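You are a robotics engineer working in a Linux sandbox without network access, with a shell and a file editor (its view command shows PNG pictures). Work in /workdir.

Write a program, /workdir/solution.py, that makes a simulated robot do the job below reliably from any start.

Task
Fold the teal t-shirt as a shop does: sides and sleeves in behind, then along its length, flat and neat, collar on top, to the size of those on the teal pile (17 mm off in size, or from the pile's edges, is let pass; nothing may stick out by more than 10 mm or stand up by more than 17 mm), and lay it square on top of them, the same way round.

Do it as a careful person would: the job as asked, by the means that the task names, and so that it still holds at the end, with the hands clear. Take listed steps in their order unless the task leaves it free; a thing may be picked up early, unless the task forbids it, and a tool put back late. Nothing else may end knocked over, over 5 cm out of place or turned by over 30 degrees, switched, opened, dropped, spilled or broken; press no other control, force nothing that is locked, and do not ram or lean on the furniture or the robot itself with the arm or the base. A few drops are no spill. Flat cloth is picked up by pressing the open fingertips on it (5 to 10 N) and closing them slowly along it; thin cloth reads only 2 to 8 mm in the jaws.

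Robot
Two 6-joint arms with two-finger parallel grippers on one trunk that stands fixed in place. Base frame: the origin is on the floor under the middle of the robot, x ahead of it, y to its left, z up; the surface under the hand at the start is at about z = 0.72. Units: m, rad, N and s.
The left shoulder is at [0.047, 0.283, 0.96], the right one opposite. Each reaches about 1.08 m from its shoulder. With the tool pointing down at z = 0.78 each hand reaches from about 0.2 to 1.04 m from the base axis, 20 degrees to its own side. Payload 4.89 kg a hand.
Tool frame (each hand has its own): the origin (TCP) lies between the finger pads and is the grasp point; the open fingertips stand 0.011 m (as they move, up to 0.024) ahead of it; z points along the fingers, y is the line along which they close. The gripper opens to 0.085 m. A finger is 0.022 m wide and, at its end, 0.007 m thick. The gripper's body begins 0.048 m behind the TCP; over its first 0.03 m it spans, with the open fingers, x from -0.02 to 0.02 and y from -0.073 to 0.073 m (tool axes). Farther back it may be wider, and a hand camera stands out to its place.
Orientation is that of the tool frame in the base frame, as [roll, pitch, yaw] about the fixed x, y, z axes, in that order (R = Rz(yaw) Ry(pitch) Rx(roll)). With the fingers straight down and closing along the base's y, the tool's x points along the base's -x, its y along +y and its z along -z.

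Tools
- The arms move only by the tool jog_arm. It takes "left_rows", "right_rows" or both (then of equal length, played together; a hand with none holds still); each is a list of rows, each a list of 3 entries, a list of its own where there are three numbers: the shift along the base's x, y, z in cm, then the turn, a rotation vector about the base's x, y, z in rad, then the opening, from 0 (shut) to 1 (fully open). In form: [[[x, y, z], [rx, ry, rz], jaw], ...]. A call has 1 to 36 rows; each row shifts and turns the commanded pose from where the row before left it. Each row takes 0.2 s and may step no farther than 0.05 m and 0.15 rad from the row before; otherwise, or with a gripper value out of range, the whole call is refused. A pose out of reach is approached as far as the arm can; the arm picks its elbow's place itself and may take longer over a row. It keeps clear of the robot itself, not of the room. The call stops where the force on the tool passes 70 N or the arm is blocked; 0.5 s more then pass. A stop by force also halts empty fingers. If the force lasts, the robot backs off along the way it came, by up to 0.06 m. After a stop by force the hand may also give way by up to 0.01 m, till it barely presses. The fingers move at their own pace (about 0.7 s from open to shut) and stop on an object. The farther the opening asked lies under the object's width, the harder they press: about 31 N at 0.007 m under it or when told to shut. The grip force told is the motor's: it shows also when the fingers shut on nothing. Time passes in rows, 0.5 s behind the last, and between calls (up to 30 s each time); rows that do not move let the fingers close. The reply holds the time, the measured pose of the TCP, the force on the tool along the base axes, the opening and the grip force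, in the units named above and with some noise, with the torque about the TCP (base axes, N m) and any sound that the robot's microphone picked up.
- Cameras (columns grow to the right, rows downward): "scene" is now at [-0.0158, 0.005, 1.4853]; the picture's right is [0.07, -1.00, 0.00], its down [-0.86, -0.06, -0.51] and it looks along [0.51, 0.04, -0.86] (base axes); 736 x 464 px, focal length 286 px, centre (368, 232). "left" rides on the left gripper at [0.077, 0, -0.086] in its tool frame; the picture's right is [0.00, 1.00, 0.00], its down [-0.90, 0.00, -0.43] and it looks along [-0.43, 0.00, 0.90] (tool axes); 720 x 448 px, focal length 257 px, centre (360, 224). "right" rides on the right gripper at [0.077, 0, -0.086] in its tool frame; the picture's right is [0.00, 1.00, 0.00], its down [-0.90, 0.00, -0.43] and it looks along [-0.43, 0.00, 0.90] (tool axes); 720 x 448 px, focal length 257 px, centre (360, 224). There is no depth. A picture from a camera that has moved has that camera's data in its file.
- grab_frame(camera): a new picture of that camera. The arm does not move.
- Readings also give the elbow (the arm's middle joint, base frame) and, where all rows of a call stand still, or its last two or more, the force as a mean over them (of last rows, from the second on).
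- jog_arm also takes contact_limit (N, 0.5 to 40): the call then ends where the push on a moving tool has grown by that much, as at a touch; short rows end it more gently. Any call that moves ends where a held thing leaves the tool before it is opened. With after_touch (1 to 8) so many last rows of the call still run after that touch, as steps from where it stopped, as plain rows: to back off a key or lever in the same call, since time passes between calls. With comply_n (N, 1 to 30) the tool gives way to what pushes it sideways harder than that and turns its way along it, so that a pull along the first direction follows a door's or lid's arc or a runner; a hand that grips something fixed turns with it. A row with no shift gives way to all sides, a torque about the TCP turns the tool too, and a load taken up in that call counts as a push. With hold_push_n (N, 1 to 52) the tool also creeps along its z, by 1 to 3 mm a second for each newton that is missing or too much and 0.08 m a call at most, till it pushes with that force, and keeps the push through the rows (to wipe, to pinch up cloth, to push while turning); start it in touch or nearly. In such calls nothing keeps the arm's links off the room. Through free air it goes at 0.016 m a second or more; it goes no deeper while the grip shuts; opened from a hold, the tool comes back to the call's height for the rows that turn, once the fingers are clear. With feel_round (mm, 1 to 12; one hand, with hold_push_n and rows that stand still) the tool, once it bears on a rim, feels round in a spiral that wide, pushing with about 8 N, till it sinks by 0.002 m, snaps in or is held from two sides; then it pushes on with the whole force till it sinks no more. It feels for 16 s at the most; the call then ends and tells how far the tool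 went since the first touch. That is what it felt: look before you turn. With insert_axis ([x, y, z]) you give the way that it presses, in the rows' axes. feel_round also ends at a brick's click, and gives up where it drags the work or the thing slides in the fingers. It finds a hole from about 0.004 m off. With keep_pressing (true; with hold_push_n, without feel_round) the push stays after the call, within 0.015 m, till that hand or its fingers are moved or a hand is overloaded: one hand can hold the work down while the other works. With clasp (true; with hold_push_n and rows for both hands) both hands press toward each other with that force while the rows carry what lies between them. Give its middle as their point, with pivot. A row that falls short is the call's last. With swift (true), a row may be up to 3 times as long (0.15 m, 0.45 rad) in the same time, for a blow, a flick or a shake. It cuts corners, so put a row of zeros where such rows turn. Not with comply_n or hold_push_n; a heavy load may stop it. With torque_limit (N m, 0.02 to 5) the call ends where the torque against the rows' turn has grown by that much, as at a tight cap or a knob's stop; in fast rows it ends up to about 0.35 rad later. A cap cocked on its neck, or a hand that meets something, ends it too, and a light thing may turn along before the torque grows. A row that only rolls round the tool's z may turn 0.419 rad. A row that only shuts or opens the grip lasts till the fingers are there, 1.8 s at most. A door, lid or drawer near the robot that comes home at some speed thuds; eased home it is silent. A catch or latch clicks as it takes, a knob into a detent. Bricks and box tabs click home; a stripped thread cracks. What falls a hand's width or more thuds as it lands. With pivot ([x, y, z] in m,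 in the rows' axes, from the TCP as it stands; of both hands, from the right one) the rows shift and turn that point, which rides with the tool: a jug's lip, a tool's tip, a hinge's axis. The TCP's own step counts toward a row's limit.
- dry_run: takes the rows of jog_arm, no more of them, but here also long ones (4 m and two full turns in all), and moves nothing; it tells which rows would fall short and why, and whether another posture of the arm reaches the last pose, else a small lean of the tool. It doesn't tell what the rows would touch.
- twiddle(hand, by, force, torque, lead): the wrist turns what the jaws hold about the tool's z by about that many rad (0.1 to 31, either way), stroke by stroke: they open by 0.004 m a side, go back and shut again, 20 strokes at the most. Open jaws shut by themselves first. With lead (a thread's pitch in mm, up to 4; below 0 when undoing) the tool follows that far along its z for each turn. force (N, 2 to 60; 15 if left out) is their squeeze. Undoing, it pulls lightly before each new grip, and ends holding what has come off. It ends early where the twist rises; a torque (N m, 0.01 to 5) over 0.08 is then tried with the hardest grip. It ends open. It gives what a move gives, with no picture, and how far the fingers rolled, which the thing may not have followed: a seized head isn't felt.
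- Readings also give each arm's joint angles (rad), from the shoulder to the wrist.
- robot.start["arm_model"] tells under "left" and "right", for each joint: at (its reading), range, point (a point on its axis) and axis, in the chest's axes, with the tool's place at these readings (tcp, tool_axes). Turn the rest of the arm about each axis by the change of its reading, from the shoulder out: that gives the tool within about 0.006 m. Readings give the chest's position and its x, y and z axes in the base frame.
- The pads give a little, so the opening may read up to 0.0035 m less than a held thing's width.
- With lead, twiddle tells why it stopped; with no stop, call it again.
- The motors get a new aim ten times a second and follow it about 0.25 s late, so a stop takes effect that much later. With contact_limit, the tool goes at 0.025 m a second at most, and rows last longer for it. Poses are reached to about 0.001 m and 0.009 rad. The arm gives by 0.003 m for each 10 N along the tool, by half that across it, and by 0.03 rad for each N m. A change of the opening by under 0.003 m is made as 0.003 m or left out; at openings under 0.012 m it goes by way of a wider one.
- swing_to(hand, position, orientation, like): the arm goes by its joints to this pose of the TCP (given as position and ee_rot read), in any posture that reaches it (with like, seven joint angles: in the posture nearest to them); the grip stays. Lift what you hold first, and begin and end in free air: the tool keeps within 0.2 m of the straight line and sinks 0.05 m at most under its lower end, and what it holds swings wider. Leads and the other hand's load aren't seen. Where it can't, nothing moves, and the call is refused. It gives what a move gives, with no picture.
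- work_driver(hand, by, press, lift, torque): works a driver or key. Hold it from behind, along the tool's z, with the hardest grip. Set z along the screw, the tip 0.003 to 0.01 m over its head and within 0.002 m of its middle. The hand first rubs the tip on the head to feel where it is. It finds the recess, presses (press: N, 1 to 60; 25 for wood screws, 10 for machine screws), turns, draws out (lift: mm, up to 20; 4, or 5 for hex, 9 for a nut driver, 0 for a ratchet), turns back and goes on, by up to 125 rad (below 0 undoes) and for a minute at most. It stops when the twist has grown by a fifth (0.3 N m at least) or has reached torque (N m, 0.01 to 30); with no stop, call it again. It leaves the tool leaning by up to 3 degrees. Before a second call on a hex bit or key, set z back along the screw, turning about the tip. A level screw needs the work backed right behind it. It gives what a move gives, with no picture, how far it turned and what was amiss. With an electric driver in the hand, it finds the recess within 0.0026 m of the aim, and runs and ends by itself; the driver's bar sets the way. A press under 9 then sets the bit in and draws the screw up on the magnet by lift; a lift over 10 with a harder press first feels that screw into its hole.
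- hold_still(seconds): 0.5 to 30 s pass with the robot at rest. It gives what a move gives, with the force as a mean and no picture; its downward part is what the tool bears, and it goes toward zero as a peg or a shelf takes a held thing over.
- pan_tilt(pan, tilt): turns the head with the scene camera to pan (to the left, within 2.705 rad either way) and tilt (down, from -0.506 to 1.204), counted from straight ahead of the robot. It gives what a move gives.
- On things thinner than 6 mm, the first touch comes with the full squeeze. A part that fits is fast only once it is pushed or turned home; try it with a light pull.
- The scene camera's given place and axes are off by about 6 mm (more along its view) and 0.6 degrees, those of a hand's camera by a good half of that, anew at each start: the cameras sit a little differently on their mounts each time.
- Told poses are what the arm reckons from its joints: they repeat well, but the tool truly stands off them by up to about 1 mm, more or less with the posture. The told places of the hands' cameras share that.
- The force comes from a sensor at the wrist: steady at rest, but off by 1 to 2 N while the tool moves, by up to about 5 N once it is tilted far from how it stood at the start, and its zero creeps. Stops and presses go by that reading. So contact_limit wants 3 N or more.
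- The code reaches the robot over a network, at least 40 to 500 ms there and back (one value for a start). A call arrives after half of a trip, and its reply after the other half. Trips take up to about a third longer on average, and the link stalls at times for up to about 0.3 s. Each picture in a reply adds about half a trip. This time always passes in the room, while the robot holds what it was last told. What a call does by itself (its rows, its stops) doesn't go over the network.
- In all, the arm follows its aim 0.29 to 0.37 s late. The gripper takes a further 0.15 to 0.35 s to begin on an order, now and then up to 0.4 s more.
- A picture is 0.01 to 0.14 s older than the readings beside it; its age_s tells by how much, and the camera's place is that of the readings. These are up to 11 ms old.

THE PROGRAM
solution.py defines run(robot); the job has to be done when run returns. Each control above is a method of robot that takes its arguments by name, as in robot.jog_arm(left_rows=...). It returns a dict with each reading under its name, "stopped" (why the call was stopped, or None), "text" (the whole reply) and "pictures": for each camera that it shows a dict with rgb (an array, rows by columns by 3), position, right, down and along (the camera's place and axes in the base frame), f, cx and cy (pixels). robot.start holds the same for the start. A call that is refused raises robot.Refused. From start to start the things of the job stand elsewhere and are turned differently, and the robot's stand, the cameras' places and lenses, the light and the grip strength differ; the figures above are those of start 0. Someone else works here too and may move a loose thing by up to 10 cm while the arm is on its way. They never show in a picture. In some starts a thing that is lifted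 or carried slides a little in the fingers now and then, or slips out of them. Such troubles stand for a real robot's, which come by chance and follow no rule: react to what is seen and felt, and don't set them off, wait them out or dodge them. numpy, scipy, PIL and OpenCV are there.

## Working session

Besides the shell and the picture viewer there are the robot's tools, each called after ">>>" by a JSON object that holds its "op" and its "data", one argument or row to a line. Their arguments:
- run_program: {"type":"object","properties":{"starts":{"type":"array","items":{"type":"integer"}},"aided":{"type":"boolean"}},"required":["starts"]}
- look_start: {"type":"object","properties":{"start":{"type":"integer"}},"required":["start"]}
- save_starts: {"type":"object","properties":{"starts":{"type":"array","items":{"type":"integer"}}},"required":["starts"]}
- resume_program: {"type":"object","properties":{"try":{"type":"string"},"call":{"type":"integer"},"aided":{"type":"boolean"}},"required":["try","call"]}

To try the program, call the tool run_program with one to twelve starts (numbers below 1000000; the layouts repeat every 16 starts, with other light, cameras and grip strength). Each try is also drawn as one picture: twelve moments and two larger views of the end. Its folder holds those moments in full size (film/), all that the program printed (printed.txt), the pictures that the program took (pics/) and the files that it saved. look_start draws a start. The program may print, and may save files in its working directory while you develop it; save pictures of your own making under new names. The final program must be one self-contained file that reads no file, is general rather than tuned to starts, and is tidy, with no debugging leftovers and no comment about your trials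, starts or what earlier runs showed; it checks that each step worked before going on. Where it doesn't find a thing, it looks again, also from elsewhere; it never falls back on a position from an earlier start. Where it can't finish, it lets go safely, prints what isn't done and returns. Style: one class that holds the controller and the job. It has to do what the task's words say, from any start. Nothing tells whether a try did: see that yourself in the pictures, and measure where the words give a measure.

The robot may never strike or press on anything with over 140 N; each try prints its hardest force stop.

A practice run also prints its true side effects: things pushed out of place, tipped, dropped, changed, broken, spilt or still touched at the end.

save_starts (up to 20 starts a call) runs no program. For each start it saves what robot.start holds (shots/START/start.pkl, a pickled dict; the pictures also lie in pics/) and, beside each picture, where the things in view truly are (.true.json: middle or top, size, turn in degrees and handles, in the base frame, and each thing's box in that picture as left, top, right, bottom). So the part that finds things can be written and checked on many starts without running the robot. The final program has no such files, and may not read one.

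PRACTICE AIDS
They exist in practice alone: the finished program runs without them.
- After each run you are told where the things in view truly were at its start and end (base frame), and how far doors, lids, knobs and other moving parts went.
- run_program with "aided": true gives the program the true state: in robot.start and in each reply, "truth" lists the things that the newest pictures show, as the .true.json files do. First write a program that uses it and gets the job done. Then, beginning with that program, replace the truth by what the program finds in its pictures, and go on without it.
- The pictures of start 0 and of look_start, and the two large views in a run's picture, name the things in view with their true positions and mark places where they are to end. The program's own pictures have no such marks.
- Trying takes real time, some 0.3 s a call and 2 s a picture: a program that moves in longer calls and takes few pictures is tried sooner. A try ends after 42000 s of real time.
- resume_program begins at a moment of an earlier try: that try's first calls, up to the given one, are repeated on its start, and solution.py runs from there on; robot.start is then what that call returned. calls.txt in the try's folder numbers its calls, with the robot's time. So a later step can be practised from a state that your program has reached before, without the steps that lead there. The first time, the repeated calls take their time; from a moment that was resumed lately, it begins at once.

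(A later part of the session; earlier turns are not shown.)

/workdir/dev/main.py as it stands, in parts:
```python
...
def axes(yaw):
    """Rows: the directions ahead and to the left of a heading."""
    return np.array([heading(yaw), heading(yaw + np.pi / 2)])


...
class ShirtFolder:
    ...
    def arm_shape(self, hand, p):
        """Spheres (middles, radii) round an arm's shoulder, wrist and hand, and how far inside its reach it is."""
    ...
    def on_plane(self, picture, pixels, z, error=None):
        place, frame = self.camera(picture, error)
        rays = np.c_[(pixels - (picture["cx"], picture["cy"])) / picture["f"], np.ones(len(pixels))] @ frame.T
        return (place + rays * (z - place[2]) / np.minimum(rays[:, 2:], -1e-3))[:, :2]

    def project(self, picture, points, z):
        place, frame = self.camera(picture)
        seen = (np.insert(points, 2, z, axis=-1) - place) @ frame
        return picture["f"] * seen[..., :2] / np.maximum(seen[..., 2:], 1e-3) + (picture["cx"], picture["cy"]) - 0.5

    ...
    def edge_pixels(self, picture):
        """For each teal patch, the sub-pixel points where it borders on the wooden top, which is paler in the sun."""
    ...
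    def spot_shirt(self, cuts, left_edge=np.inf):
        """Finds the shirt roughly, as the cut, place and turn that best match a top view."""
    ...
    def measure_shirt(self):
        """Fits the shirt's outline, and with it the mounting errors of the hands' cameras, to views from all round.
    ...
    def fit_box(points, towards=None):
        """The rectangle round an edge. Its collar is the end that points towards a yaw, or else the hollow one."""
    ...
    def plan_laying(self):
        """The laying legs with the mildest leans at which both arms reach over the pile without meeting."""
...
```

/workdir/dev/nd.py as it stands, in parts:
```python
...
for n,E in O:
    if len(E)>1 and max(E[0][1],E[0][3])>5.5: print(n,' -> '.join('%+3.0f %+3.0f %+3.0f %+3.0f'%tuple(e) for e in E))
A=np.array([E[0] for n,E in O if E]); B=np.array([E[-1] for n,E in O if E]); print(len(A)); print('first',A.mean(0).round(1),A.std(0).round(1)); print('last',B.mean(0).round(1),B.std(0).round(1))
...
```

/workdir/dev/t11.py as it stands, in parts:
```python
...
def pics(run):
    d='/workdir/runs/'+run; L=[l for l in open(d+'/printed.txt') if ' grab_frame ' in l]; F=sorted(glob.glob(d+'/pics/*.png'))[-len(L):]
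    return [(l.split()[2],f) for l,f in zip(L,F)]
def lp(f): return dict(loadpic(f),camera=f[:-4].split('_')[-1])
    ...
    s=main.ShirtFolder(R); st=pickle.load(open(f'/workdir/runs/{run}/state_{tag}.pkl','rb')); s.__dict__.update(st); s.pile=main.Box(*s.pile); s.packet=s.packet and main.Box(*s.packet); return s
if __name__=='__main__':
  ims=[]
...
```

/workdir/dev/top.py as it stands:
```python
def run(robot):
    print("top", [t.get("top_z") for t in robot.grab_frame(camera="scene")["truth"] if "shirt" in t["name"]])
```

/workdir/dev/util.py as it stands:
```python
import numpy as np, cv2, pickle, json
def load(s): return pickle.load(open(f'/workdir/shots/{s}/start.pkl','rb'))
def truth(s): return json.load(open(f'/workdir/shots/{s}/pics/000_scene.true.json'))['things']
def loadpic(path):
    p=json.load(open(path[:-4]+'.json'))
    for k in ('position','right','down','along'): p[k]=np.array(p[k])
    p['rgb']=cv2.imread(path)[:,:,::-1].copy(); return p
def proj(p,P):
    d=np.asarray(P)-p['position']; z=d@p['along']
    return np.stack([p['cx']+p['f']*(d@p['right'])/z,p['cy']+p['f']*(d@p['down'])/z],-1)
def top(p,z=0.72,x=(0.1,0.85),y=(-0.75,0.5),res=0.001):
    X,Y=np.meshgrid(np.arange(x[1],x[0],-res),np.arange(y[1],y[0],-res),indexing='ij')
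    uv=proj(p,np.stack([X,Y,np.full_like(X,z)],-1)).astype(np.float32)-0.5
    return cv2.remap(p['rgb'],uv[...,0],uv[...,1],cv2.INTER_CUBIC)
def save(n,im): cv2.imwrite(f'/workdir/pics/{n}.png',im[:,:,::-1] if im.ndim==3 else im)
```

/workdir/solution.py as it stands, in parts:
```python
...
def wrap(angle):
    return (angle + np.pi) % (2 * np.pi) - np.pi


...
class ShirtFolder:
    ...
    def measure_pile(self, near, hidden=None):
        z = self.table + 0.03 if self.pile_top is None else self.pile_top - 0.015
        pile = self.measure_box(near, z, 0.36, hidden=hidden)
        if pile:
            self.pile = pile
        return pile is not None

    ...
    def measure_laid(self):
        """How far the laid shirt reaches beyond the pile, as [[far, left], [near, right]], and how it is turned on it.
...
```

```bash
cd /workdir/dev; cat tv4.py; echo ------; cat st.py; ls
```

```text
# tv3.py runprefix cols res : last picture of unaided tries, rectified, with the true pile (red) and 10 mm round it (yellow)
from t11 import *
pre,cols,res=sys.argv[1],int(sys.argv[2]),float(sys.argv[3]); hx,hy=0.14,0.12; ims=[]
for d in sorted(sum([glob.glob(f'/workdir/runs/{p}'+('' if 'start' in p else '*')) for p in pre.split(',')],[])):
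    run=d.split('/')[-1]; F=sorted(glob.glob(d+'/pics/*.png'))[3:]
    if len(F)<20: print(run,'ended early'); continue
    class R: start=load(0)
    s=main.ShirtFolder(R); it=iter(F); s.move=lambda *a,**k:None; s.picture=lambda c:lp(next(it))
    s.spot_shirt([s.CUT]); assert s.measure_shirt()
    p=lp(F[-1]); shape=(int(round(2*hx/res)),int(round(2*hy/res)))
    t=truth(int(re.findall(r'start(\d+)',d)[0])%16)[1]; yaw=np.radians(t['yaw']+90)
    U,V=np.meshgrid(hx-res*np.arange(shape[0]),hy-res*np.arange(shape[1]),indexing='ij'); P=np.stack([U,V],-1)@main.axes(yaw)+t['centre'][:2]
    uv=s.project(p,P,0.774).astype(np.float32); im=cv2.remap(p['rgb'],uv[...,0],uv[...,1],cv2.INTER_CUBIC)
    k=main.ShirtFolder.teal_mask(im.astype(np.float32))>0; u,v=main.axes(yaw)@(max([s.on_plane(p,px,0.774) for px in s.edge_pixels(p)],key=len)-t['centre'][:2]).T; e=np.array([u.max()-0.1145,v.max()-0.0945,-u.min()-0.1145,-v.min()-0.0945])*1e3
    print(run,'beyond the pile: far %+.0f left %+.0f near %+.0f right %+.0f'%tuple(e),' size off %+.0f x %+.0f'%(e[0]+e[2],e[1]+e[3]))
    g=np.median(im[k][:,1]); im=np.clip(im*(150/max(g,60)),0,255).astype(np.uint8)
    for e,c in ((0,(255,0,0)),(0.01,(255,255,0))): cv2.rectangle(im,(round((hy-0.0945-e)/res),round((hx-0.1145-e)/res)),(round((hy+0.0945+e)/res),round((hx+0.1145+e)/res)),c,1)
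    cv2.putText(im,run.replace('_start',' '),(3,12),0,0.45,(0,0,0),1); ims.append(im)
while len(ims)%cols: ims.append(ims[0]*0)
save('t',np.vstack([np.hstack(ims[i:i+cols]) for i in range(0,len(ims),cols)]))
------
# st.py runs : the stages of unaided tries, rectified
from t11 import *
rows=[]
for d in sorted(sum([glob.glob(f'/workdir/runs/{p}*') for p in sys.argv[1:]],[])):
    F=sorted(glob.glob(d+'/pics/*.png'))[3:]
    class R: start=load(0)
    s=main.ShirtFolder(R); it=iter(F); s.move=lambda *a,**k:None; s.picture=lambda c:lp(next(it))
    s.spot_shirt([s.CUT]); assert s.measure_shirt()
    L=[i for i,f in enumerate(F) if 'left' in f]; t=truth(int(d.split('start')[-1])%16)[1]; py=np.radians(t['yaw']+90)
    ims=[]; txt=[]
    for i,z,yaw in ((L[-4]-1,0.725,0),(L[-3]+2,0.728,0),(L[-2]-1,0.728,np.pi),(L[-1]+2,0.774,py),(len(F)-1,0.774,py)):
        p=lp(F[i]); B=[s.fit_box(s.on_plane(p,px,z),yaw) for px in s.edge_pixels(p)]; mid=s.on_plane(p,np.array([[360,180.]]),z)[0]
        b=min([b for b in B if b and b.width>0.1],key=lambda b:np.linalg.norm(b.centre-mid)); c,yaw=b.centre+main.heading(b.yaw)*(b.length/2-0.1145),b.yaw
        u,v=main.axes(yaw)@(b.edge-c).T; txt.append('%3.0f/%3.0f x %3.0f'%(np.ptp(v[u>0.04])*1e3,np.ptp(v[(u<-0.06)&(u>-0.11)])*1e3,b.length*1e3))
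        if z>0.75: c,yaw=t['centre'][:2],py
        res,hx,hy=0.001,0.14,0.125; U,V=np.meshgrid(hx-res*np.arange(280),hy-res*np.arange(250),indexing='ij')
        uv=s.project(p,np.stack([U,V],-1)@main.axes(yaw)+c,z).astype(np.float32); im=cv2.remap(p['rgb'],uv[...,0],uv[...,1],cv2.INTER_CUBIC)
        cv2.rectangle(im,(30,25),(220,255),(255,0,0),1); cv2.putText(im,d[-5:],(3,12),0,0.45,(0,0,0),1); ims.append(im)
    print(d[-14:],' | '.join(txt)); rows.append(np.hstack(ims))
save('t',np.vstack(rows[:4]))
air.py
arm.py
arm2.py
armfit.npy
base.py
crop.py
cs.pkl
cs.py
cs2.py
cs3.py
e1.py
e10.py
e11.py
e12.py
e13.py
e14.py
e2.py
e3.py
e4.py
e5.py
e6.py
e7.py
e8.py
e9.py
fh.py
fit.py
fit2.py
fit3.py
fp.py
fp2.py
last.sh
last2.sh
lib1.py
lk.py
main.py
main_v1.py
main_v10.py
main_v11.py
main_v12.py
main_v13.py
main_v14.py
main_v15.py
main_v2.py
main_v3.py
main_v4.py
main_v5.py
main_v6.py
main_v7.py
main_v8.py
main_v8x.py
main_v9.py
mg.py
mk.py
mkm.py
mkr.py
mku.py
mock.py
mont.py
nd.pkl
nd.py
nd2.npy
nd2.py
p.py
pick.py
r1.py
r2.py
r3.py
r4.py
r5.py
r6.py
r7.py
rp.py
s10.pkl
s10.py
s11.py
s12.py
s2.py
s3.py
s4.py
s5.py
s6.py
s7.py
s8.py
s9.py
sill.py
st.py
sum.py
t1.py
t10.py
t11.py
t12.py
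t13.py
t14.py
t2.py
t3.py
t4.py
t5.py
t6.py
t7.py
t8.py
t9.py
top.py
trace.py
tv.py
tv2.py
tv3.py
tv4.py
util.py
vision.py
x1.py
x2.py
```

```bash
cd /workdir/dev; cat > ng.py <<'E'
# ng.py runs : every look at the laid shirt (before and after each nudge), rectified
from t11 import *
rows=[]
for d in sum([sorted(glob.glob(f'/workdir/runs/{p}*')) for p in sys.argv[1:]],[]):
    F=sorted(glob.glob(d+'/pics/*.png'))[3:]
    if len(F)<20: continue
    class R: start=load(0)
    s=main.ShirtFolder(R); it=iter(F); s.move=lambda *a,**k:None; s.picture=lambda c:lp(next(it))
    s.spot_shirt([s.CUT]); assert s.measure_shirt()
    L=[i for i,f in enumerate(F) if 'left' in f]; t=truth(int(re.findall(r'start(\d+)',d)[0])%16)[1]; yaw=np.radians(t['yaw']+90)
    ims=[]; txt=[]
    for f in F[L[-1]+2:]:
        p=lp(f); res,hx,hy=0.001,0.14,0.125; U,V=np.meshgrid(hx-res*np.arange(280),hy-res*np.arange(250),indexing='ij')
        uv=s.project(p,np.stack([U,V],-1)@main.axes(yaw)+t['centre'][:2],0.774).astype(np.float32); im=cv2.remap(p['rgb'],uv[...,0],uv[...,1],cv2.INTER_CUBIC)
        u,v=main.axes(yaw)@(max([s.on_plane(p,px,0.774) for px in s.edge_pixels(p)],key=len)-t['centre'][:2]).T
        e=np.array([u.max()-0.1145,v.max()-0.0945,-u.min()-0.1145,-v.min()-0.0945])*1e3; txt.append('%+3.0f %+3.0f %+3.0f %+3.0f'%tuple(e))
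        cv2.rectangle(im,(30,25),(220,255),(255,0,0),1); cv2.putText(im,d[-6:],(3,12),0,0.45,(0,0,0),1); ims.append(im)
    print(d[-15:],' | '.join(txt)); ims=(ims+[ims[0]*0]*4)[:4]; rows.append(np.hstack(ims))
save('t',np.vstack(rows[:4]))
E
python3 ng.py 088_start160013 088_start160010; cp ../pics/t.png ../pics/t2.png; python3 ng.py 073 085 088
```

```text
088_start160013 +12 +11  -4  -1 |  +9  +6  -6  -0 |  +7  +4  -4  -2 |  +4  +2  -3  -2
088_start160010  +4  -3  -1 +16 |  +2  -3  -2 +12
073_start140000  +7  -3  -6  +7
073_start140001  +1  +6  -0  +4
073_start140002  -3 +10  -1  -9 |  -3  +2  -1  -1
073_start140003  -3  +5  +1  +2
073_start140004  -0  -2  -1  +7
073_start140006  -7  +5  +4  -3
073_start140007  -2  -3  -1  +8 |  +1  -2  -3  +4
073_start140008  +3  +1  -1  +5
073_start140009  +1  -4  -3  +4
073_start140010  +7  -3  -3  +0 |  +2  -5  -2  -1
073_start140012  +5  +6  -5  +9 |  +5  +6  -6  +8
073_start140015  -6  -7 +15  +9 |  +2  +4  +4  -1
085_start150005  +3  +1  -3  +1
085_start150011  -0  +1  -1  +6
085_start150014 +10  +4  -7  +1 |  +3  +4  -4  +0
085_start150016  -2  -2  +3  +5
085_start150017  +4  -4  -1 +16 |  +4  -4  -4  +7
085_start150018  +5  +4  -8  +5
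085_start150019  +4  -8  -2 +12 |  +3  -2  -2  +7
085_start150020  +1  +1  -4  -1
085_start150022  -2  -2  +2  +3
085_start150024  +9  +8  -3  +1 |  +6  +3  -5  +2
085_start150025  +8  +3 -10  +1
088_start160000  -2  +0  +1  +7
088_start160001  +6  +6  -8  +1
088_start160002  -3  -5  +4  +6
088_start160003  -1  +5  +1  +4
088_start160004  +2  +3  -2  +4
088_start160005  -8 +15  +7  -2 |  -7  +7  +7  -0 |  -6  +6  +7  +4
088_start160007  +1  -7  -3 +13 |  +3  +3  -4  +6
088_start160009  +2  -8  -1  +7
088_start160010  +4  -3  -1 +16 |  +2  -3  -2 +12
088_start160012  -2  -1  -1  -2
088_start160013 +12 +11  -4  -1 |  +9  +6  -6  -0 |  +7  +4  -4  -2 |  +4  +2  -3  -2
088_start160015  -5  -6 +19 +11 |  +3  +1  +9  +3
```

View /workdir/pics/t2.png

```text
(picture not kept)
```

```bash
cd /workdir/dev; cat > ng2.py <<'E'
# ng2.py runs : what the program measured at each look at the laid shirt, beside the values against the true pile
from t11 import *
for d in sum([sorted(glob.glob(f'/workdir/runs/{p}*')) for p in sys.argv[1:]],[]):
    F=sorted(glob.glob(d+'/pics/*.png'))[3:]
    if len(F)<20: continue
    class R: start=load(0)
    s=main.ShirtFolder(R); it=iter(F); s.move=lambda *a,**k:None; s.picture=lambda c:lp(next(it))
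    s.spot_shirt([s.CUT]); assert s.measure_shirt()
    L=[i for i,f in enumerate(F) if 'left' in f]; t=truth(int(re.findall(r'start(\d+)',d)[0])%16)[1]; yaw=np.radians(t['yaw']+90)
    s.pile_top=0.7615; s.look_down=lambda *a,**k:lp(F[L[-2]-2]); 
    if not s.measure_pile(np.array(t['centre'][:2])): print(d,'?'); continue
    pu,pv=main.axes(yaw)@(s.pile.edge-t['centre'][:2]).T
    txt=['pile %+3.0f %+3.0f %+3.0f %+3.0f yaw %+.3f'%(*(np.array([pu.max()+.0035-0.1145,pv.max()-0.0945,-pu.min()-0.1145,-pv.min()-0.0945])*1e3),main.wrap(s.pile.yaw-yaw))]
    for f in F[L[-1]+2:]:
        s.look_down=lambda *a,**k:lp(f); b,turn=s.measure_laid()
        if b is None: continue
        txt.append('%+5.1f %+5.1f %+5.1f %+5.1f t%+.3f'%(*(b.ravel()*1e3),turn))
    print(d[-6:],' | '.join(txt))
E
python3 ng2.py 073 085 088; cd ..; cp dev/top.py solution.py
```

```text
140000 pile  -0  -2  -1  +2 yaw -0.001 |  +7.3  -0.5  -5.6  +5.3 t-0.010
140001 pile  +1  -2  -1  +3 yaw +0.003 |  +0.4  +7.6  +0.7  +1.7 t+0.005
140002 pile  -1  -0  +0  -1 yaw -0.003 |  -1.1 +10.1  -1.5  -7.6 t+0.041 |  -1.4  +2.6  -1.4  +0.5 t+0.012
140003 pile  -2  -0  +1  +0 yaw -0.007 |  -0.0  +5.8  +0.6  +2.3 t+0.009
140004 pile  -1  -1  +1  +0 yaw -0.005 |  +0.8  -1.4  -2.1  +6.9 t-0.026
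140006 pile  -1  -1  -0  -1 yaw +0.007 |  -5.4  +6.2  +4.8  -1.8 t+0.025
140007 pile  -1  +1  -1  -2 yaw +0.012 |  -1.8  -3.4  +0.5  +9.8 t-0.015 |  +1.6  -2.5  -1.5  +6.1 t+0.005
140008 pile  -1  -1  +0  -0 yaw +0.002 |  +4.6  +2.3  -0.8  +4.9 t-0.001
140009 pile  -0  -1  -2  -1 yaw +0.008 |  +0.7  -3.1  -0.9  +4.5 t+0.016
140010 pile  +0  -0  -1  -1 yaw -0.003 |  +7.8  -2.8  -1.4  +1.1 t-0.005 |  +2.5  -4.1  -0.7  -0.6 t-0.006
140012 pile  +0  -0  +0  +1 yaw +0.002 |  +5.3  +6.4  -5.4  +8.2 t-0.012 |  +4.9  +6.7  -6.7  +6.6 t-0.002
140015 pile  -2  -0  +0  -1 yaw -0.001 |  -3.1  -6.5 +15.0 +10.0 t-0.063 |  +4.0  +4.1  +4.4  +0.4 t-0.032
150005 pile  -1  -2  -0  +1 yaw +0.005 |  +3.9  +3.5  -3.0  -0.1 t+0.003
150011 pile  -0  +0  +0  -1 yaw +0.015 |  +1.9  +1.4  -0.5  +7.1 t-0.006
150014 pile  +0  -1  -2  -1 yaw +0.018 |  +9.4  +4.5  -4.8  +1.9 t+0.010 |  +2.4  +4.4  -2.1  +1.5 t+0.012
150016 pile  -2  -2  +1  +1 yaw -0.004 |  -0.6  -0.1  +2.7  +4.3 t-0.006
150017 pile  +0  -0  -0  +2 yaw +0.002 |  +4.0  -4.0  -0.7 +14.1 t-0.067 |  +4.3  -3.1  -3.4  +5.3 t-0.029
150018 pile  -0  -2  -1  +0 yaw +0.005 |  +5.4  +5.3  -6.2  +4.9 t+0.019
150019 pile  -0  -3  -0  +3 yaw -0.005 |  +5.2  -4.6  -1.8  +8.8 t-0.027 |  +4.0  +1.1  -1.7  +4.2 t-0.022
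150020 pile  +0  -2  -1  +2 yaw -0.005 |  +1.7  +3.5  -2.8  -3.3 t+0.011
150022 pile  -2  -2  +1  +0 yaw +0.007 |  +0.6  +0.2  +1.7  +2.7 t-0.015
150024 pile  +1  -1  -0  +2 yaw +0.000 |  +8.0  +9.6  -2.6  -0.7 t+0.018 |  +5.9  +4.5  -4.3  +0.2 t+0.004
150025 pile  +1  -1  -1  -1 yaw +0.012 |  +7.5  +3.9  -9.3  +2.0 t-0.010
160000 pile  -2  -2  +1  +1 yaw -0.004 |  +0.8  +2.5  +0.6  +5.4 t+0.001
160001 pile  +0  -0  -1  -0 yaw +0.010 |  +5.2  +6.8  -7.7  +1.8 t+0.010
160002 pile  -2  -2  +1  -0 yaw -0.003 |  -1.1  -3.0  +3.1  +7.0 t-0.031
160003 pile  -1  -1  -1  +1 yaw -0.001 |  -0.4  +6.8  +1.3  +3.2 t+0.006
160004 pile  -1  -2  +0  +1 yaw -0.003 |  +3.4  +6.0  -2.6  +3.2 t+0.022
160005 pile  -2  -1  +1  -1 yaw -0.003 |  -5.0 +16.3  +6.1  -0.7 t+0.044 |  -4.2  +8.4  +6.0  +0.9 t+0.009 |  -3.7  +7.7  +6.2  +4.7 t+0.008
160007 pile  -0  -1  +1  +2 yaw +0.009 |  +2.5  -5.6  -3.2 +11.7 t-0.053 |  +3.8  +4.0  -4.3  +4.4 t-0.030
160009 pile  +0  -1  -2  -1 yaw +0.014 |  +0.8  -6.2  +1.5  +7.7 t-0.048
160010 pile  +0  -4  +1  +5 yaw -0.005 |  +4.6  +1.1  -1.2 +11.1 t-0.030 |  +2.8  +1.4  -2.2  +7.6 t-0.016
160012 pile  -3  -1  +2  +1 yaw -0.005 |  +0.0  +0.6  -2.5  -2.5 t-0.005
160013 pile  -0  -0  -1  -1 yaw +0.005 | +12.4 +11.2  -3.1  +0.6 t+0.036 |  +9.9  +6.4  -4.7  +0.8 t+0.014 |  +7.9  +4.7  -3.2  -0.9 t+0.015 |  +4.2  +2.3  -2.0  -1.3 t+0.011
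160015 pile  -2  -1  +2  +1 yaw -0.002 |  -3.4  -5.3 +17.1 +10.0 t-0.047 |  +4.8  +2.2  +7.8  +2.1 t-0.032
```

>>> {"op": "resume_program", "data": {
  "try": "088_start160013",
  "call": 135,
  "aided": true
}}

```text
start 160013: the program ran to its end; ended at 329 s after 1 calls; force stops 0; side effects: none; picture: runs/089_start160013/film.png
truly, at the start (base frame, m): teal t-shirt middle [0.436, 0.13, 0.722], its own corners (two of the hem, then the upper outer ends) [[0.215, -0.05, 0.722], [0.195, 0.283, 0.722], [0.536, 0.389, 0.723], [0.566, -0.115, 0.723]], the middle of its top edge [0.639, 0.142, 0.722], 100% lying open; folded teal t-shirt middle [0.404, -0.307, 0.751], turned -111.0 degrees; folded teal t-shirt middle [0.399, -0.311, 0.73], turned -114.0 degrees
truly, at the end (base frame, m): teal t-shirt middle [0.398, -0.304, 0.773], its own corners (two of the hem, then the upper outer ends) [[0.5, -0.319, 0.777], [0.489, -0.379, 0.773], [0.459, -0.271, 0.778], [0.418, -0.368, 0.775]], the middle of its top edge [0.496, -0.335, 0.767], 26% lying open; folded teal t-shirt middle [0.404, -0.308, 0.751], turned -111.0 degrees; folded teal t-shirt middle [0.399, -0.311, 0.73], turned -114.0 degrees
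top [0.794, None, None]
```

```bash
cd /workdir; cp dev/main.py solution.py
```

```text
(no output)
```

```bash
cd /workdir; cmp solution.py dev/main_v15.py && echo "solution.py is the tidy version"
```

```text
solution.py is the tidy version
```

>>> {"op": "run_program", "data": {
  "starts": [170006,170008,170011,170014,170013,170010,170015,170009,170005,170007,170001,170002]
}}

```text
start 170006: the program ran to its end; ended at 283 s after 125 calls; force stops 0; side effects: none; picture: runs/090_start170006/film.png
truly, at the start (base frame, m): teal t-shirt middle [0.472, 0.02, 0.722], its own corners (two of the hem, then the upper outer ends) [[0.217, -0.107, 0.722], [0.27, 0.222, 0.722], [0.626, 0.25, 0.723], [0.545, -0.248, 0.723]], the middle of its top edge [0.672, -0.013, 0.722], 100% lying open; folded teal t-shirt middle [0.394, -0.455, 0.751], turned -86.0 degrees; folded teal t-shirt middle [0.396, -0.461, 0.73], turned -88.0 degrees
truly, at the end (base frame, m): teal t-shirt middle [0.387, -0.454, 0.774], its own corners (two of the hem, then the upper outer ends) [[0.481, -0.43, 0.772], [0.494, -0.477, 0.771], [0.419, -0.389, 0.778], [0.423, -0.503, 0.771]], the middle of its top edge [0.498, -0.438, 0.766], 26% lying open; folded teal t-shirt middle [0.394, -0.455, 0.751], turned -86.0 degrees; folded teal t-shirt middle [0.396, -0.461, 0.73], turned -88.0 degrees
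The shirt lies folded on the pile.

start 170008: the program ran to its end; ended at 259 s after 127 calls; force stops 0; side effects: none; picture: runs/090_start170008/film.png
truly, at the start (base frame, m): teal t-shirt middle [0.483, 0.018, 0.722], its own corners (two of the hem, then the upper outer ends) [[0.225, -0.104, 0.722], [0.286, 0.224, 0.722], [0.642, 0.245, 0.723], [0.55, -0.251, 0.723]], the middle of its top edge [0.682, -0.019, 0.722], 100% lying open; folded teal t-shirt middle [0.419, -0.368, 0.751], turned -95.0 degrees; folded teal t-shirt middle [0.417, -0.381, 0.73], turned -98.0 degrees
truly, at the end (base frame, m): teal t-shirt middle [0.413, -0.366, 0.774], its own corners (two of the hem, then the upper outer ends) [[0.507, -0.359, 0.779], [0.511, -0.403, 0.777], [0.458, -0.317, 0.775], [0.457, -0.418, 0.772]], the middle of its top edge [0.523, -0.379, 0.77], 27% lying open; folded teal t-shirt middle [0.419, -0.368, 0.751], turned -95.0 degrees; folded teal t-shirt middle [0.417, -0.381, 0.73], turned -98.0 degrees
The shirt lies folded on the pile.

start 170011: the program ran to its end; ended at 242 s after 102 calls; force stops 0; side effects: none; picture: runs/090_start170011/film.png
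truly, at the start (base frame, m): teal t-shirt middle [0.514, 0.096, 0.722], its own corners (two of the hem, then the upper outer ends) [[0.287, -0.077, 0.722], [0.278, 0.256, 0.722], [0.622, 0.351, 0.723], [0.636, -0.153, 0.723]], the middle of its top edge [0.717, 0.102, 0.722], 100% lying open; folded teal t-shirt middle [0.469, -0.328, 0.751], turned -92.0 degrees; folded teal t-shirt middle [0.467, -0.338, 0.73], turned -94.0 degrees
truly, at the end (base frame, m): teal t-shirt middle [0.456, -0.326, 0.774], its own corners (two of the hem, then the upper outer ends) [[0.535, -0.303, 0.782], [0.557, -0.357, 0.768], [0.493, -0.272, 0.775], [0.491, -0.385, 0.774]], the middle of its top edge [0.571, -0.329, 0.764], 27% lying open; folded teal t-shirt middle [0.469, -0.328, 0.751], turned -92.0 degrees; folded teal t-shirt middle [0.467, -0.338, 0.73], turned -94.0 degrees
The shirt lies folded on the pile.

start 170014: the program ran to its end; ended at 210 s after 100 calls; force stops 0; side effects: none; picture: runs/090_start170014/film.png
truly, at the start (base frame, m): teal t-shirt middle [0.506, 0.048, 0.722], its own corners (two of the hem, then the upper outer ends) [[0.321, -0.169, 0.722], [0.241, 0.155, 0.722], [0.557, 0.321, 0.723], [0.678, -0.169, 0.723]], the middle of its top edge [0.703, 0.097, 0.722], 100% lying open; folded teal t-shirt middle [0.502, -0.411, 0.751], turned -86.0 degrees; folded teal t-shirt middle [0.504, -0.417, 0.73], turned -88.0 degrees
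truly, at the end (base frame, m): teal t-shirt middle [0.491, -0.415, 0.773], its own corners (two of the hem, then the upper outer ends) [[0.592, -0.387, 0.77], [0.596, -0.439, 0.771], [0.522, -0.352, 0.783], [0.529, -0.47, 0.771]], the middle of its top edge [0.606, -0.408, 0.766], 27% lying open; folded teal t-shirt middle [0.502, -0.411, 0.751], turned -86.0 degrees; folded teal t-shirt middle [0.504, -0.417, 0.73], turned -88.0 degrees
The shirt lies folded on the pile.

start 170013: the program ran to its end; ended at 260 s after 124 calls; force stops 0; side effects: none; picture: runs/090_start170013/film.png
truly, at the start (base frame, m): teal t-shirt middle [0.436, 0.13, 0.722], its own corners (two of the hem, then the upper outer ends) [[0.215, -0.05, 0.722], [0.195, 0.283, 0.722], [0.536, 0.389, 0.723], [0.566, -0.115, 0.723]], the middle of its top edge [0.639, 0.142, 0.722], 100% lying open; folded teal t-shirt middle [0.404, -0.307, 0.751], turned -111.0 degrees; folded teal t-shirt middle [0.399, -0.311, 0.73], turned -114.0 degrees
truly, at the end (base frame, m): teal t-shirt middle [0.392, -0.301, 0.774], its own corners (two of the hem, then the upper outer ends) [[0.488, -0.314, 0.767], [0.473, -0.364, 0.766], [0.446, -0.261, 0.776], [0.415, -0.365, 0.775]], the middle of its top edge [0.495, -0.341, 0.763], 27% lying open; folded teal t-shirt middle [0.404, -0.307, 0.751], turned -111.0 degrees; folded teal t-shirt middle [0.399, -0.311, 0.73], turned -114.0 degrees
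The shirt lies folded on the pile.

start 170010: the program ran to its end; ended at 240 s after 120 calls; force stops 0; side effects: none; picture: runs/090_start170010/film.png
truly, at the start (base frame, m): teal t-shirt middle [0.502, -0.118, 0.722], its own corners (two of the hem, then the upper outer ends) [[0.235, -0.218, 0.722], [0.322, 0.104, 0.722], [0.679, 0.096, 0.723], [0.547, -0.391, 0.723]], the middle of its top edge [0.698, -0.171, 0.722], 100% lying open; folded teal t-shirt middle [0.427, -0.501, 0.751], turned -97.0 degrees; folded teal t-shirt middle [0.425, -0.516, 0.73], turned -100.0 degrees
truly, at the end (base frame, m): teal t-shirt middle [0.418, -0.498, 0.774], its own corners (two of the hem, then the upper outer ends) [[0.518, -0.491, 0.777], [0.51, -0.525, 0.782], [0.458, -0.445, 0.775], [0.452, -0.561, 0.774]], the middle of its top edge [0.53, -0.515, 0.767], 27% lying open; folded teal t-shirt middle [0.427, -0.501, 0.751], turned -97.0 degrees; folded teal t-shirt middle [0.425, -0.516, 0.73], turned -100.0 degrees
The shirt lies folded on the pile.

start 170015: the program ran to its end; ended at 245 s after 115 calls; force stops 0; side effects: none; picture: runs/090_start170015/film.png
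truly, at the start (base frame, m): teal t-shirt middle [0.446, -0.1, 0.722], its own corners (two of the hem, then the upper outer ends) [[0.171, -0.177, 0.722], [0.286, 0.136, 0.722], [0.64, 0.097, 0.723], [0.466, -0.376, 0.723]], the middle of its top edge [0.636, -0.17, 0.722], 100% lying open; folded teal t-shirt middle [0.466, -0.547, 0.751], turned -113.0 degrees; folded teal t-shirt middle [0.46, -0.549, 0.73], turned -116.0 degrees
truly, at the end (base frame, m): teal t-shirt middle [0.477, -0.119, 0.732], its own corners (two of the hem, then the upper outer ends) [[0.375, -0.107, 0.724], [0.372, -0.135, 0.724], [0.449, -0.07, 0.726], [0.448, -0.171, 0.728]], the middle of its top edge [0.366, -0.121, 0.722], 26% lying open; folded teal t-shirt middle [0.466, -0.547, 0.751], turned -113.0 degrees; folded teal t-shirt middle [0.46, -0.549, 0.73], turned -116.0 degrees
Not done: laying it on the pile, setting it square with the pile's edges. Reason: the two hands don't get to the pile together.

start 170009: the program ran to its end; ended at 319 s after 149 calls; force stops 0; side effects: none; picture: runs/090_start170009/film.png
truly, at the start (base frame, m): teal t-shirt middle [0.434, -0.13, 0.722], its own corners (two of the hem, then the upper outer ends) [[0.24, -0.339, 0.722], [0.174, -0.012, 0.722], [0.497, 0.14, 0.723], [0.596, -0.355, 0.723]], the middle of its top edge [0.633, -0.09, 0.722], 100% lying open; folded teal t-shirt middle [0.36, -0.528, 0.751], turned -62.0 degrees; folded teal t-shirt middle [0.363, -0.539, 0.73], turned -65.0 degrees
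truly, at the end (base frame, m): teal t-shirt middle [0.356, -0.528, 0.774], its own corners (two of the hem, then the upper outer ends) [[0.423, -0.447, 0.766], [0.461, -0.511, 0.768], [0.372, -0.456, 0.785], [0.419, -0.559, 0.777]], the middle of its top edge [0.455, -0.473, 0.763], 27% lying open; folded teal t-shirt middle [0.36, -0.528, 0.751], turned -62.0 degrees; folded teal t-shirt middle [0.363, -0.539, 0.73], turned -65.0 degrees
The shirt lies folded on the pile.

start 170005: the program ran to its end; ended at 239 s after 120 calls; force stops 0; side effects: none; picture: runs/090_start170005/film.png
truly, at the start (base frame, m): teal t-shirt middle [0.422, 0.018, 0.722], its own corners (two of the hem, then the upper outer ends) [[0.193, -0.151, 0.722], [0.189, 0.182, 0.722], [0.534, 0.272, 0.723], [0.54, -0.233, 0.723]], the middle of its top edge [0.625, 0.021, 0.722], 100% lying open; folded teal t-shirt middle [0.5, -0.449, 0.751], turned -85.0 degrees; folded teal t-shirt middle [0.502, -0.455, 0.73], turned -88.0 degrees
truly, at the end (base frame, m): teal t-shirt middle [0.491, -0.45, 0.775], its own corners (two of the hem, then the upper outer ends) [[0.583, -0.419, 0.769], [0.589, -0.473, 0.766], [0.525, -0.39, 0.785], [0.545, -0.502, 0.775]], the middle of its top edge [0.606, -0.451, 0.763], 27% lying open; folded teal t-shirt middle [0.5, -0.449, 0.751], turned -85.0 degrees; folded teal t-shirt middle [0.502, -0.455, 0.73], turned -88.0 degrees
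The shirt lies folded on the pile.

start 170007: the program ran to its end; ended at 225 s after 105 calls; force stops 0; side effects: none; picture: runs/090_start170007/film.png
truly, at the start (base frame, m): teal t-shirt middle [0.477, 0.01, 0.722], its own corners (two of the hem, then the upper outer ends) [[0.238, -0.146, 0.722], [0.254, 0.187, 0.722], [0.604, 0.256, 0.723], [0.58, -0.248, 0.723]], the middle of its top edge [0.68, 0.0, 0.722], 100% lying open; folded teal t-shirt middle [0.462, -0.446, 0.751], turned -97.0 degrees; folded teal t-shirt middle [0.46, -0.46, 0.73], turned -99.0 degrees
truly, at the end (base frame, m): teal t-shirt middle [0.455, -0.444, 0.774], its own corners (two of the hem, then the upper outer ends) [[0.56, -0.427, 0.766], [0.546, -0.489, 0.774], [0.5, -0.397, 0.775], [0.501, -0.497, 0.779]], the middle of its top edge [0.567, -0.457, 0.763], 26% lying open; folded teal t-shirt middle [0.462, -0.446, 0.751], turned -97.0 degrees; folded teal t-shirt middle [0.46, -0.46, 0.73], turned -99.0 degrees
The shirt lies folded on the pile.

start 170001: the program ran to its end; ended at 270 s after 120 calls; force stops 0; side effects: none; picture: runs/090_start170001/film.png
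truly, at the start (base frame, m): teal t-shirt middle [0.454, 0.044, 0.722], its own corners (two of the hem, then the upper outer ends) [[0.225, -0.126, 0.722], [0.22, 0.206, 0.722], [0.564, 0.298, 0.723], [0.573, -0.206, 0.723]], the middle of its top edge [0.657, 0.048, 0.722], 100% lying open; folded teal t-shirt middle [0.43, -0.378, 0.751], turned -118.0 degrees; folded teal t-shirt middle [0.423, -0.38, 0.73], turned -120.0 degrees
truly, at the end (base frame, m): teal t-shirt middle [0.422, -0.374, 0.774], its own corners (two of the hem, then the upper outer ends) [[0.507, -0.397, 0.781], [0.5, -0.443, 0.771], [0.485, -0.344, 0.776], [0.424, -0.442, 0.78]], the middle of its top edge [0.515, -0.436, 0.764], 27% lying open; folded teal t-shirt middle [0.43, -0.378, 0.751], turned -118.0 degrees; folded teal t-shirt middle [0.423, -0.38, 0.73], turned -120.0 degrees
The shirt lies folded on the pile.

start 170002: the program ran to its end; ended at 259 s after 129 calls; force stops 0; side effects: none; picture: runs/090_start170002/film.png
truly, at the start (base frame, m): teal t-shirt middle [0.482, 0.011, 0.722], its own corners (two of the hem, then the upper outer ends) [[0.275, -0.186, 0.722], [0.23, 0.144, 0.722], [0.562, 0.276, 0.723], [0.63, -0.224, 0.723]], the middle of its top edge [0.683, 0.038, 0.722], 100% lying open; folded teal t-shirt middle [0.337, -0.272, 0.751], turned -88.0 degrees; folded teal t-shirt middle [0.336, -0.28, 0.73], turned -91.0 degrees
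truly, at the end (base frame, m): teal t-shirt middle [0.326, -0.268, 0.774], its own corners (two of the hem, then the upper outer ends) [[0.421, -0.23, 0.766], [0.417, -0.297, 0.765], [0.362, -0.208, 0.777], [0.374, -0.321, 0.777]], the middle of its top edge [0.442, -0.256, 0.763], 26% lying open; folded teal t-shirt middle [0.337, -0.272, 0.751], turned -88.0 degrees; folded teal t-shirt middle [0.336, -0.28, 0.73], turned -91.0 degrees
The shirt lies folded on the pile.
```

```bash
cd /workdir/dev; python3 ng2.py 090; python3 tv4.py 090 4 0.001
```

```text
170001 pile  -0  -2  +0  +3 yaw -0.003 |  +0.2  -3.9  +0.7  +2.8 t-0.016
170002 pile  -2  -1  +0  -1 yaw +0.001 |  +4.3 +14.5  +1.2  -7.0 t+0.070 |  +4.4  +6.1  +0.9  -7.4 t+0.039
170005 pile  -1  -1  +1  -1 yaw -0.004 |  +0.9  -2.2  +2.6  +5.5 t-0.050
170006 pile  -0  -1  -2  -1 yaw +0.007 |  +4.9  +0.9  +1.1  -6.3 t+0.031
170007 pile  -2  -1  -1  -1 yaw +0.005 |  -0.4  +9.0  -0.4  +1.0 t+0.004 |  -0.1  +5.2  -0.6  +1.8 t-0.010
170008 pile  -1  +0  -0  -2 yaw +0.003 |  +2.2  +4.5  -2.3  +3.5 t+0.004
170009 pile  -1  +0  +0  -1 yaw +0.012 |  +3.5  +4.0  -5.4  +2.1 t-0.003
170010 pile  +0  -2  +1  +3 yaw -0.011 |  +1.8  +1.6  +1.2  -5.0 t+0.019
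170011 pile  -2  -0  +1  -1 yaw +0.013 |  -3.2  +1.2  +3.4  -0.7 t-0.013
170013 pile  -3  -1  +1  -0 yaw +0.002 |  -4.9  +4.2  +3.2  +0.4 t+0.017
170014 pile  -0  -0  -2  -2 yaw +0.016 |  +2.2  -5.2  +0.6  +3.8 t-0.024
/workdir/runs/090_start170015 ?
090_start170001 beyond the pile: far -0 left -6 near +1 right +5  size off +1 x -0
090_start170002 beyond the pile: far +2 left +5 near +1 right -8  size off +3 x -3
090_start170005 beyond the pile: far -1 left -3 near +3 right +5  size off +3 x +2
090_start170006 beyond the pile: far +4 left +0 near -1 right -7  size off +3 x -7
090_start170007 beyond the pile: far -2 left +4 near -2 right +1  size off -4 x +5
090_start170008 beyond the pile: far +1 left +5 near -2 right +1  size off -1 x +6
090_start170009 beyond the pile: far +2 left +4 near -4 right +1  size off -2 x +4
090_start170010 beyond the pile: far +0 left -1 near +1 right -3  size off +1 x -3
090_start170011 beyond the pile: far -5 left +1 near +6 right -2  size off +0 x -1
090_start170013 beyond the pile: far -8 left +3 near +4 right -0  size off -4 x +3
090_start170014 beyond the pile: far +2 left -6 near -1 right +2  size off +1 x -4
090_start170015 beyond the pile: far -160 left +407 near +164 right -382  size off +4 x +26
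```

View /workdir/pics/t.png

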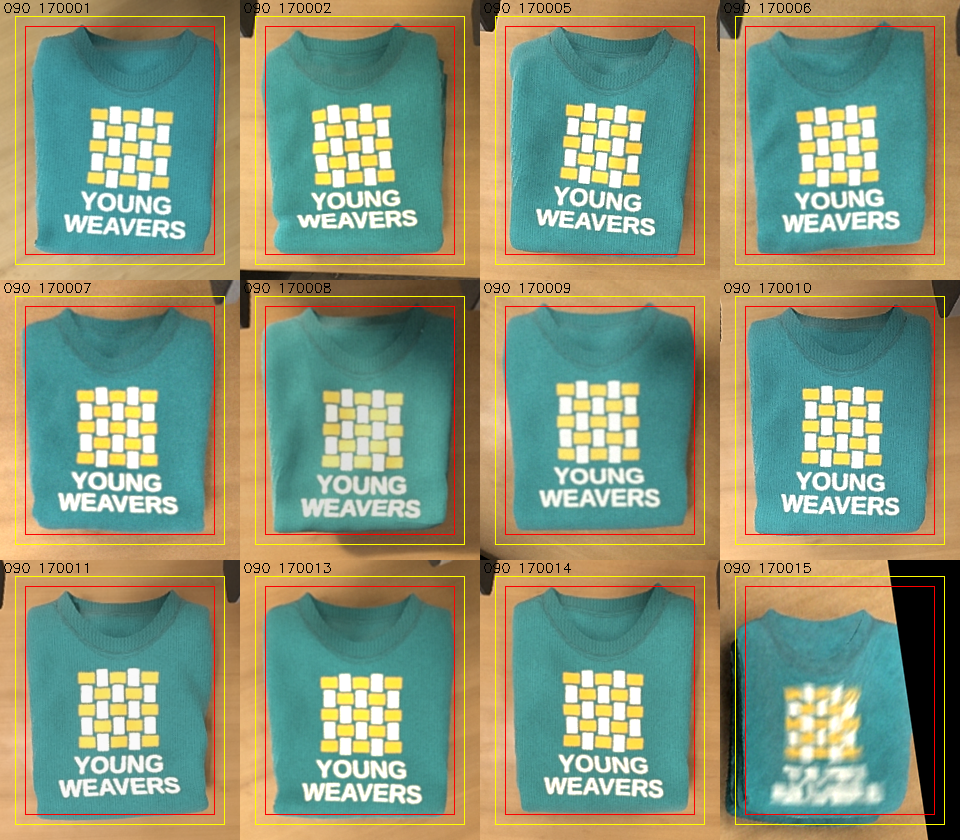

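```bash
cd /workdir/dev; cat > pl.py <<'E'
# pl.py : the laying plan's lack of room, from the pictures of tries on one layout
from t11 import *
from itertools import chain
def parts(s,legs):
    out=[]
    for leg in legs:
        m,r,i=zip(*(s.arm_shape(h,leg[h]) for h in main.HANDS))
        out.append((-i[0],-i[1],s.APART-(main.cdist(*m)-np.add.outer(*r)).min()))
    return np.array(out)*1e3
def setup(d):
    F=sorted(glob.glob(d+'/pics/*.png'))[3:]
    class R: start=load(0)
    s=main.ShirtFolder(R); it=iter(F); s.move=lambda *a,**k:None; s.picture=lambda c:lp(next(it))
    s.spot_shirt([s.CUT]); assert s.measure_shirt()
    L=[i for i,f in enumerate(F) if 'left' in f]; t=truth(int(re.findall(r'start(\d+)',d)[0])%16)[1]
    k=len(F) if 'Not done: laying' in open(d+'/printed.txt').read() else L[-2]
    s.pile_top=0.7615; s.look_down=lambda *a,**kw:lp(F[k-2]); assert s.measure_pile(np.array(t['centre'][:2]))
    p=lp(F[k-1]); s.look_down=lambda *a,**kw:p
    B=[s.fit_box(s.on_plane(p,px,0.728),np.pi) for px in s.edge_pixels(p)]; mid=s.on_plane(p,np.array([[360,180.]]),0.728)[0]
    s.packet=min([b for b in B if b and b.width>0.1],key=lambda b:np.linalg.norm(b.centre-mid))
    return s
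if __name__=='__main__':
  for d in sorted(glob.glob('/workdir/runs/0[5-9]*')):
    n=int(re.findall(r'start(\d+)',d)[0])
    if n%16!=15 or len(glob.glob(d+'/pics/*.png'))<30: continue
    try: s=setup(d)
    except Exception as e: print(d,repr(e)); continue
    real=s.lack_of_room; last=[]
    def spy(legs):
        legs=list(legs); last[:]=legs; return real(legs)
    s.lack_of_room=spy
    ll=s.laying_legs; args=[]
    def spy2(*a): args[:]=a; return ll(*a)
    s.laying_legs=spy2
    try: s.plan_laying(); ok=True
    except RuntimeError: ok=False
    P=parts(s,last)
    print(d[-15:],ok,'pile',s.pile.centre.round(4),round(s.pile.yaw,3),'packet %.4f'%s.packet.length,'lack L,R,apart',P.max(0).round(1),'at',P.argmax(0),[np.round(a,2).tolist() for a in args])
E
OMP_NUM_THREADS=1 python3 pl.py
```

```text
/057_start90015 True pile [ 0.4639 -0.5478] -0.406 packet 0.2186 lack L,R,apart [  7.5 -34.2 -22.5] at [13  3 13] [0.03, [[-1.15, 0.36], [-0.9, 0.0]], [[0.0, 0.2], [0.0, 0.0]]]
/058_start95023 True pile [ 0.4641 -0.5459] -0.405 packet 0.2238 lack L,R,apart [  4.4 -32.7 -22.5] at [ 0 17 13] [0.03, [[-1.15, 0.36], [-0.9, 0.0]], [[0.0, 0.2], [0.0, 0.0]]]
060_start130015 True pile [ 0.4649 -0.5467] -0.399 packet 0.2239 lack L,R,apart [  5.4 -34.2 -22.5] at [ 0 17 19] [0.03, [[-1.15, 0.36], [-0.9, 0.0]], [[0.0, 0.2], [0.0, 0.0]]]
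073_start140015 True pile [ 0.4636 -0.5452] -0.402 packet 0.2269 lack L,R,apart [  4.7 -30.5 -22.5] at [ 0 17 13] [0.03, [[-1.15, 0.36], [-0.9, 0.0]], [[0.0, 0.2], [0.0, 0.0]]]
088_start160015 True pile [ 0.4625 -0.5461] -0.403 packet 0.2288 lack L,R,apart [  5.9 -29.  -22.5] at [ 0 17 13] [0.03, [[-1.15, 0.36], [-0.9, 0.0]], [[0.0, 0.2], [0.0, 0.0]]]
090_start170015 True pile [ 0.464  -0.5473] -0.406 packet 0.2292 lack L,R,apart [  7.8 -30.6 -22.5] at [ 0 17 13] [0.03, [[-1.15, 0.36], [-0.9, 0.0]], [[0.0, 0.2], [0.0, 0.0]]]
```

>>> {"op": "save_starts", "data": {
  "starts": [170015]
}}

```text
shots/170015: start.pkl, pics/000_scene.true.json, pics/000_right.true.json, pics/000_left.true.json
```

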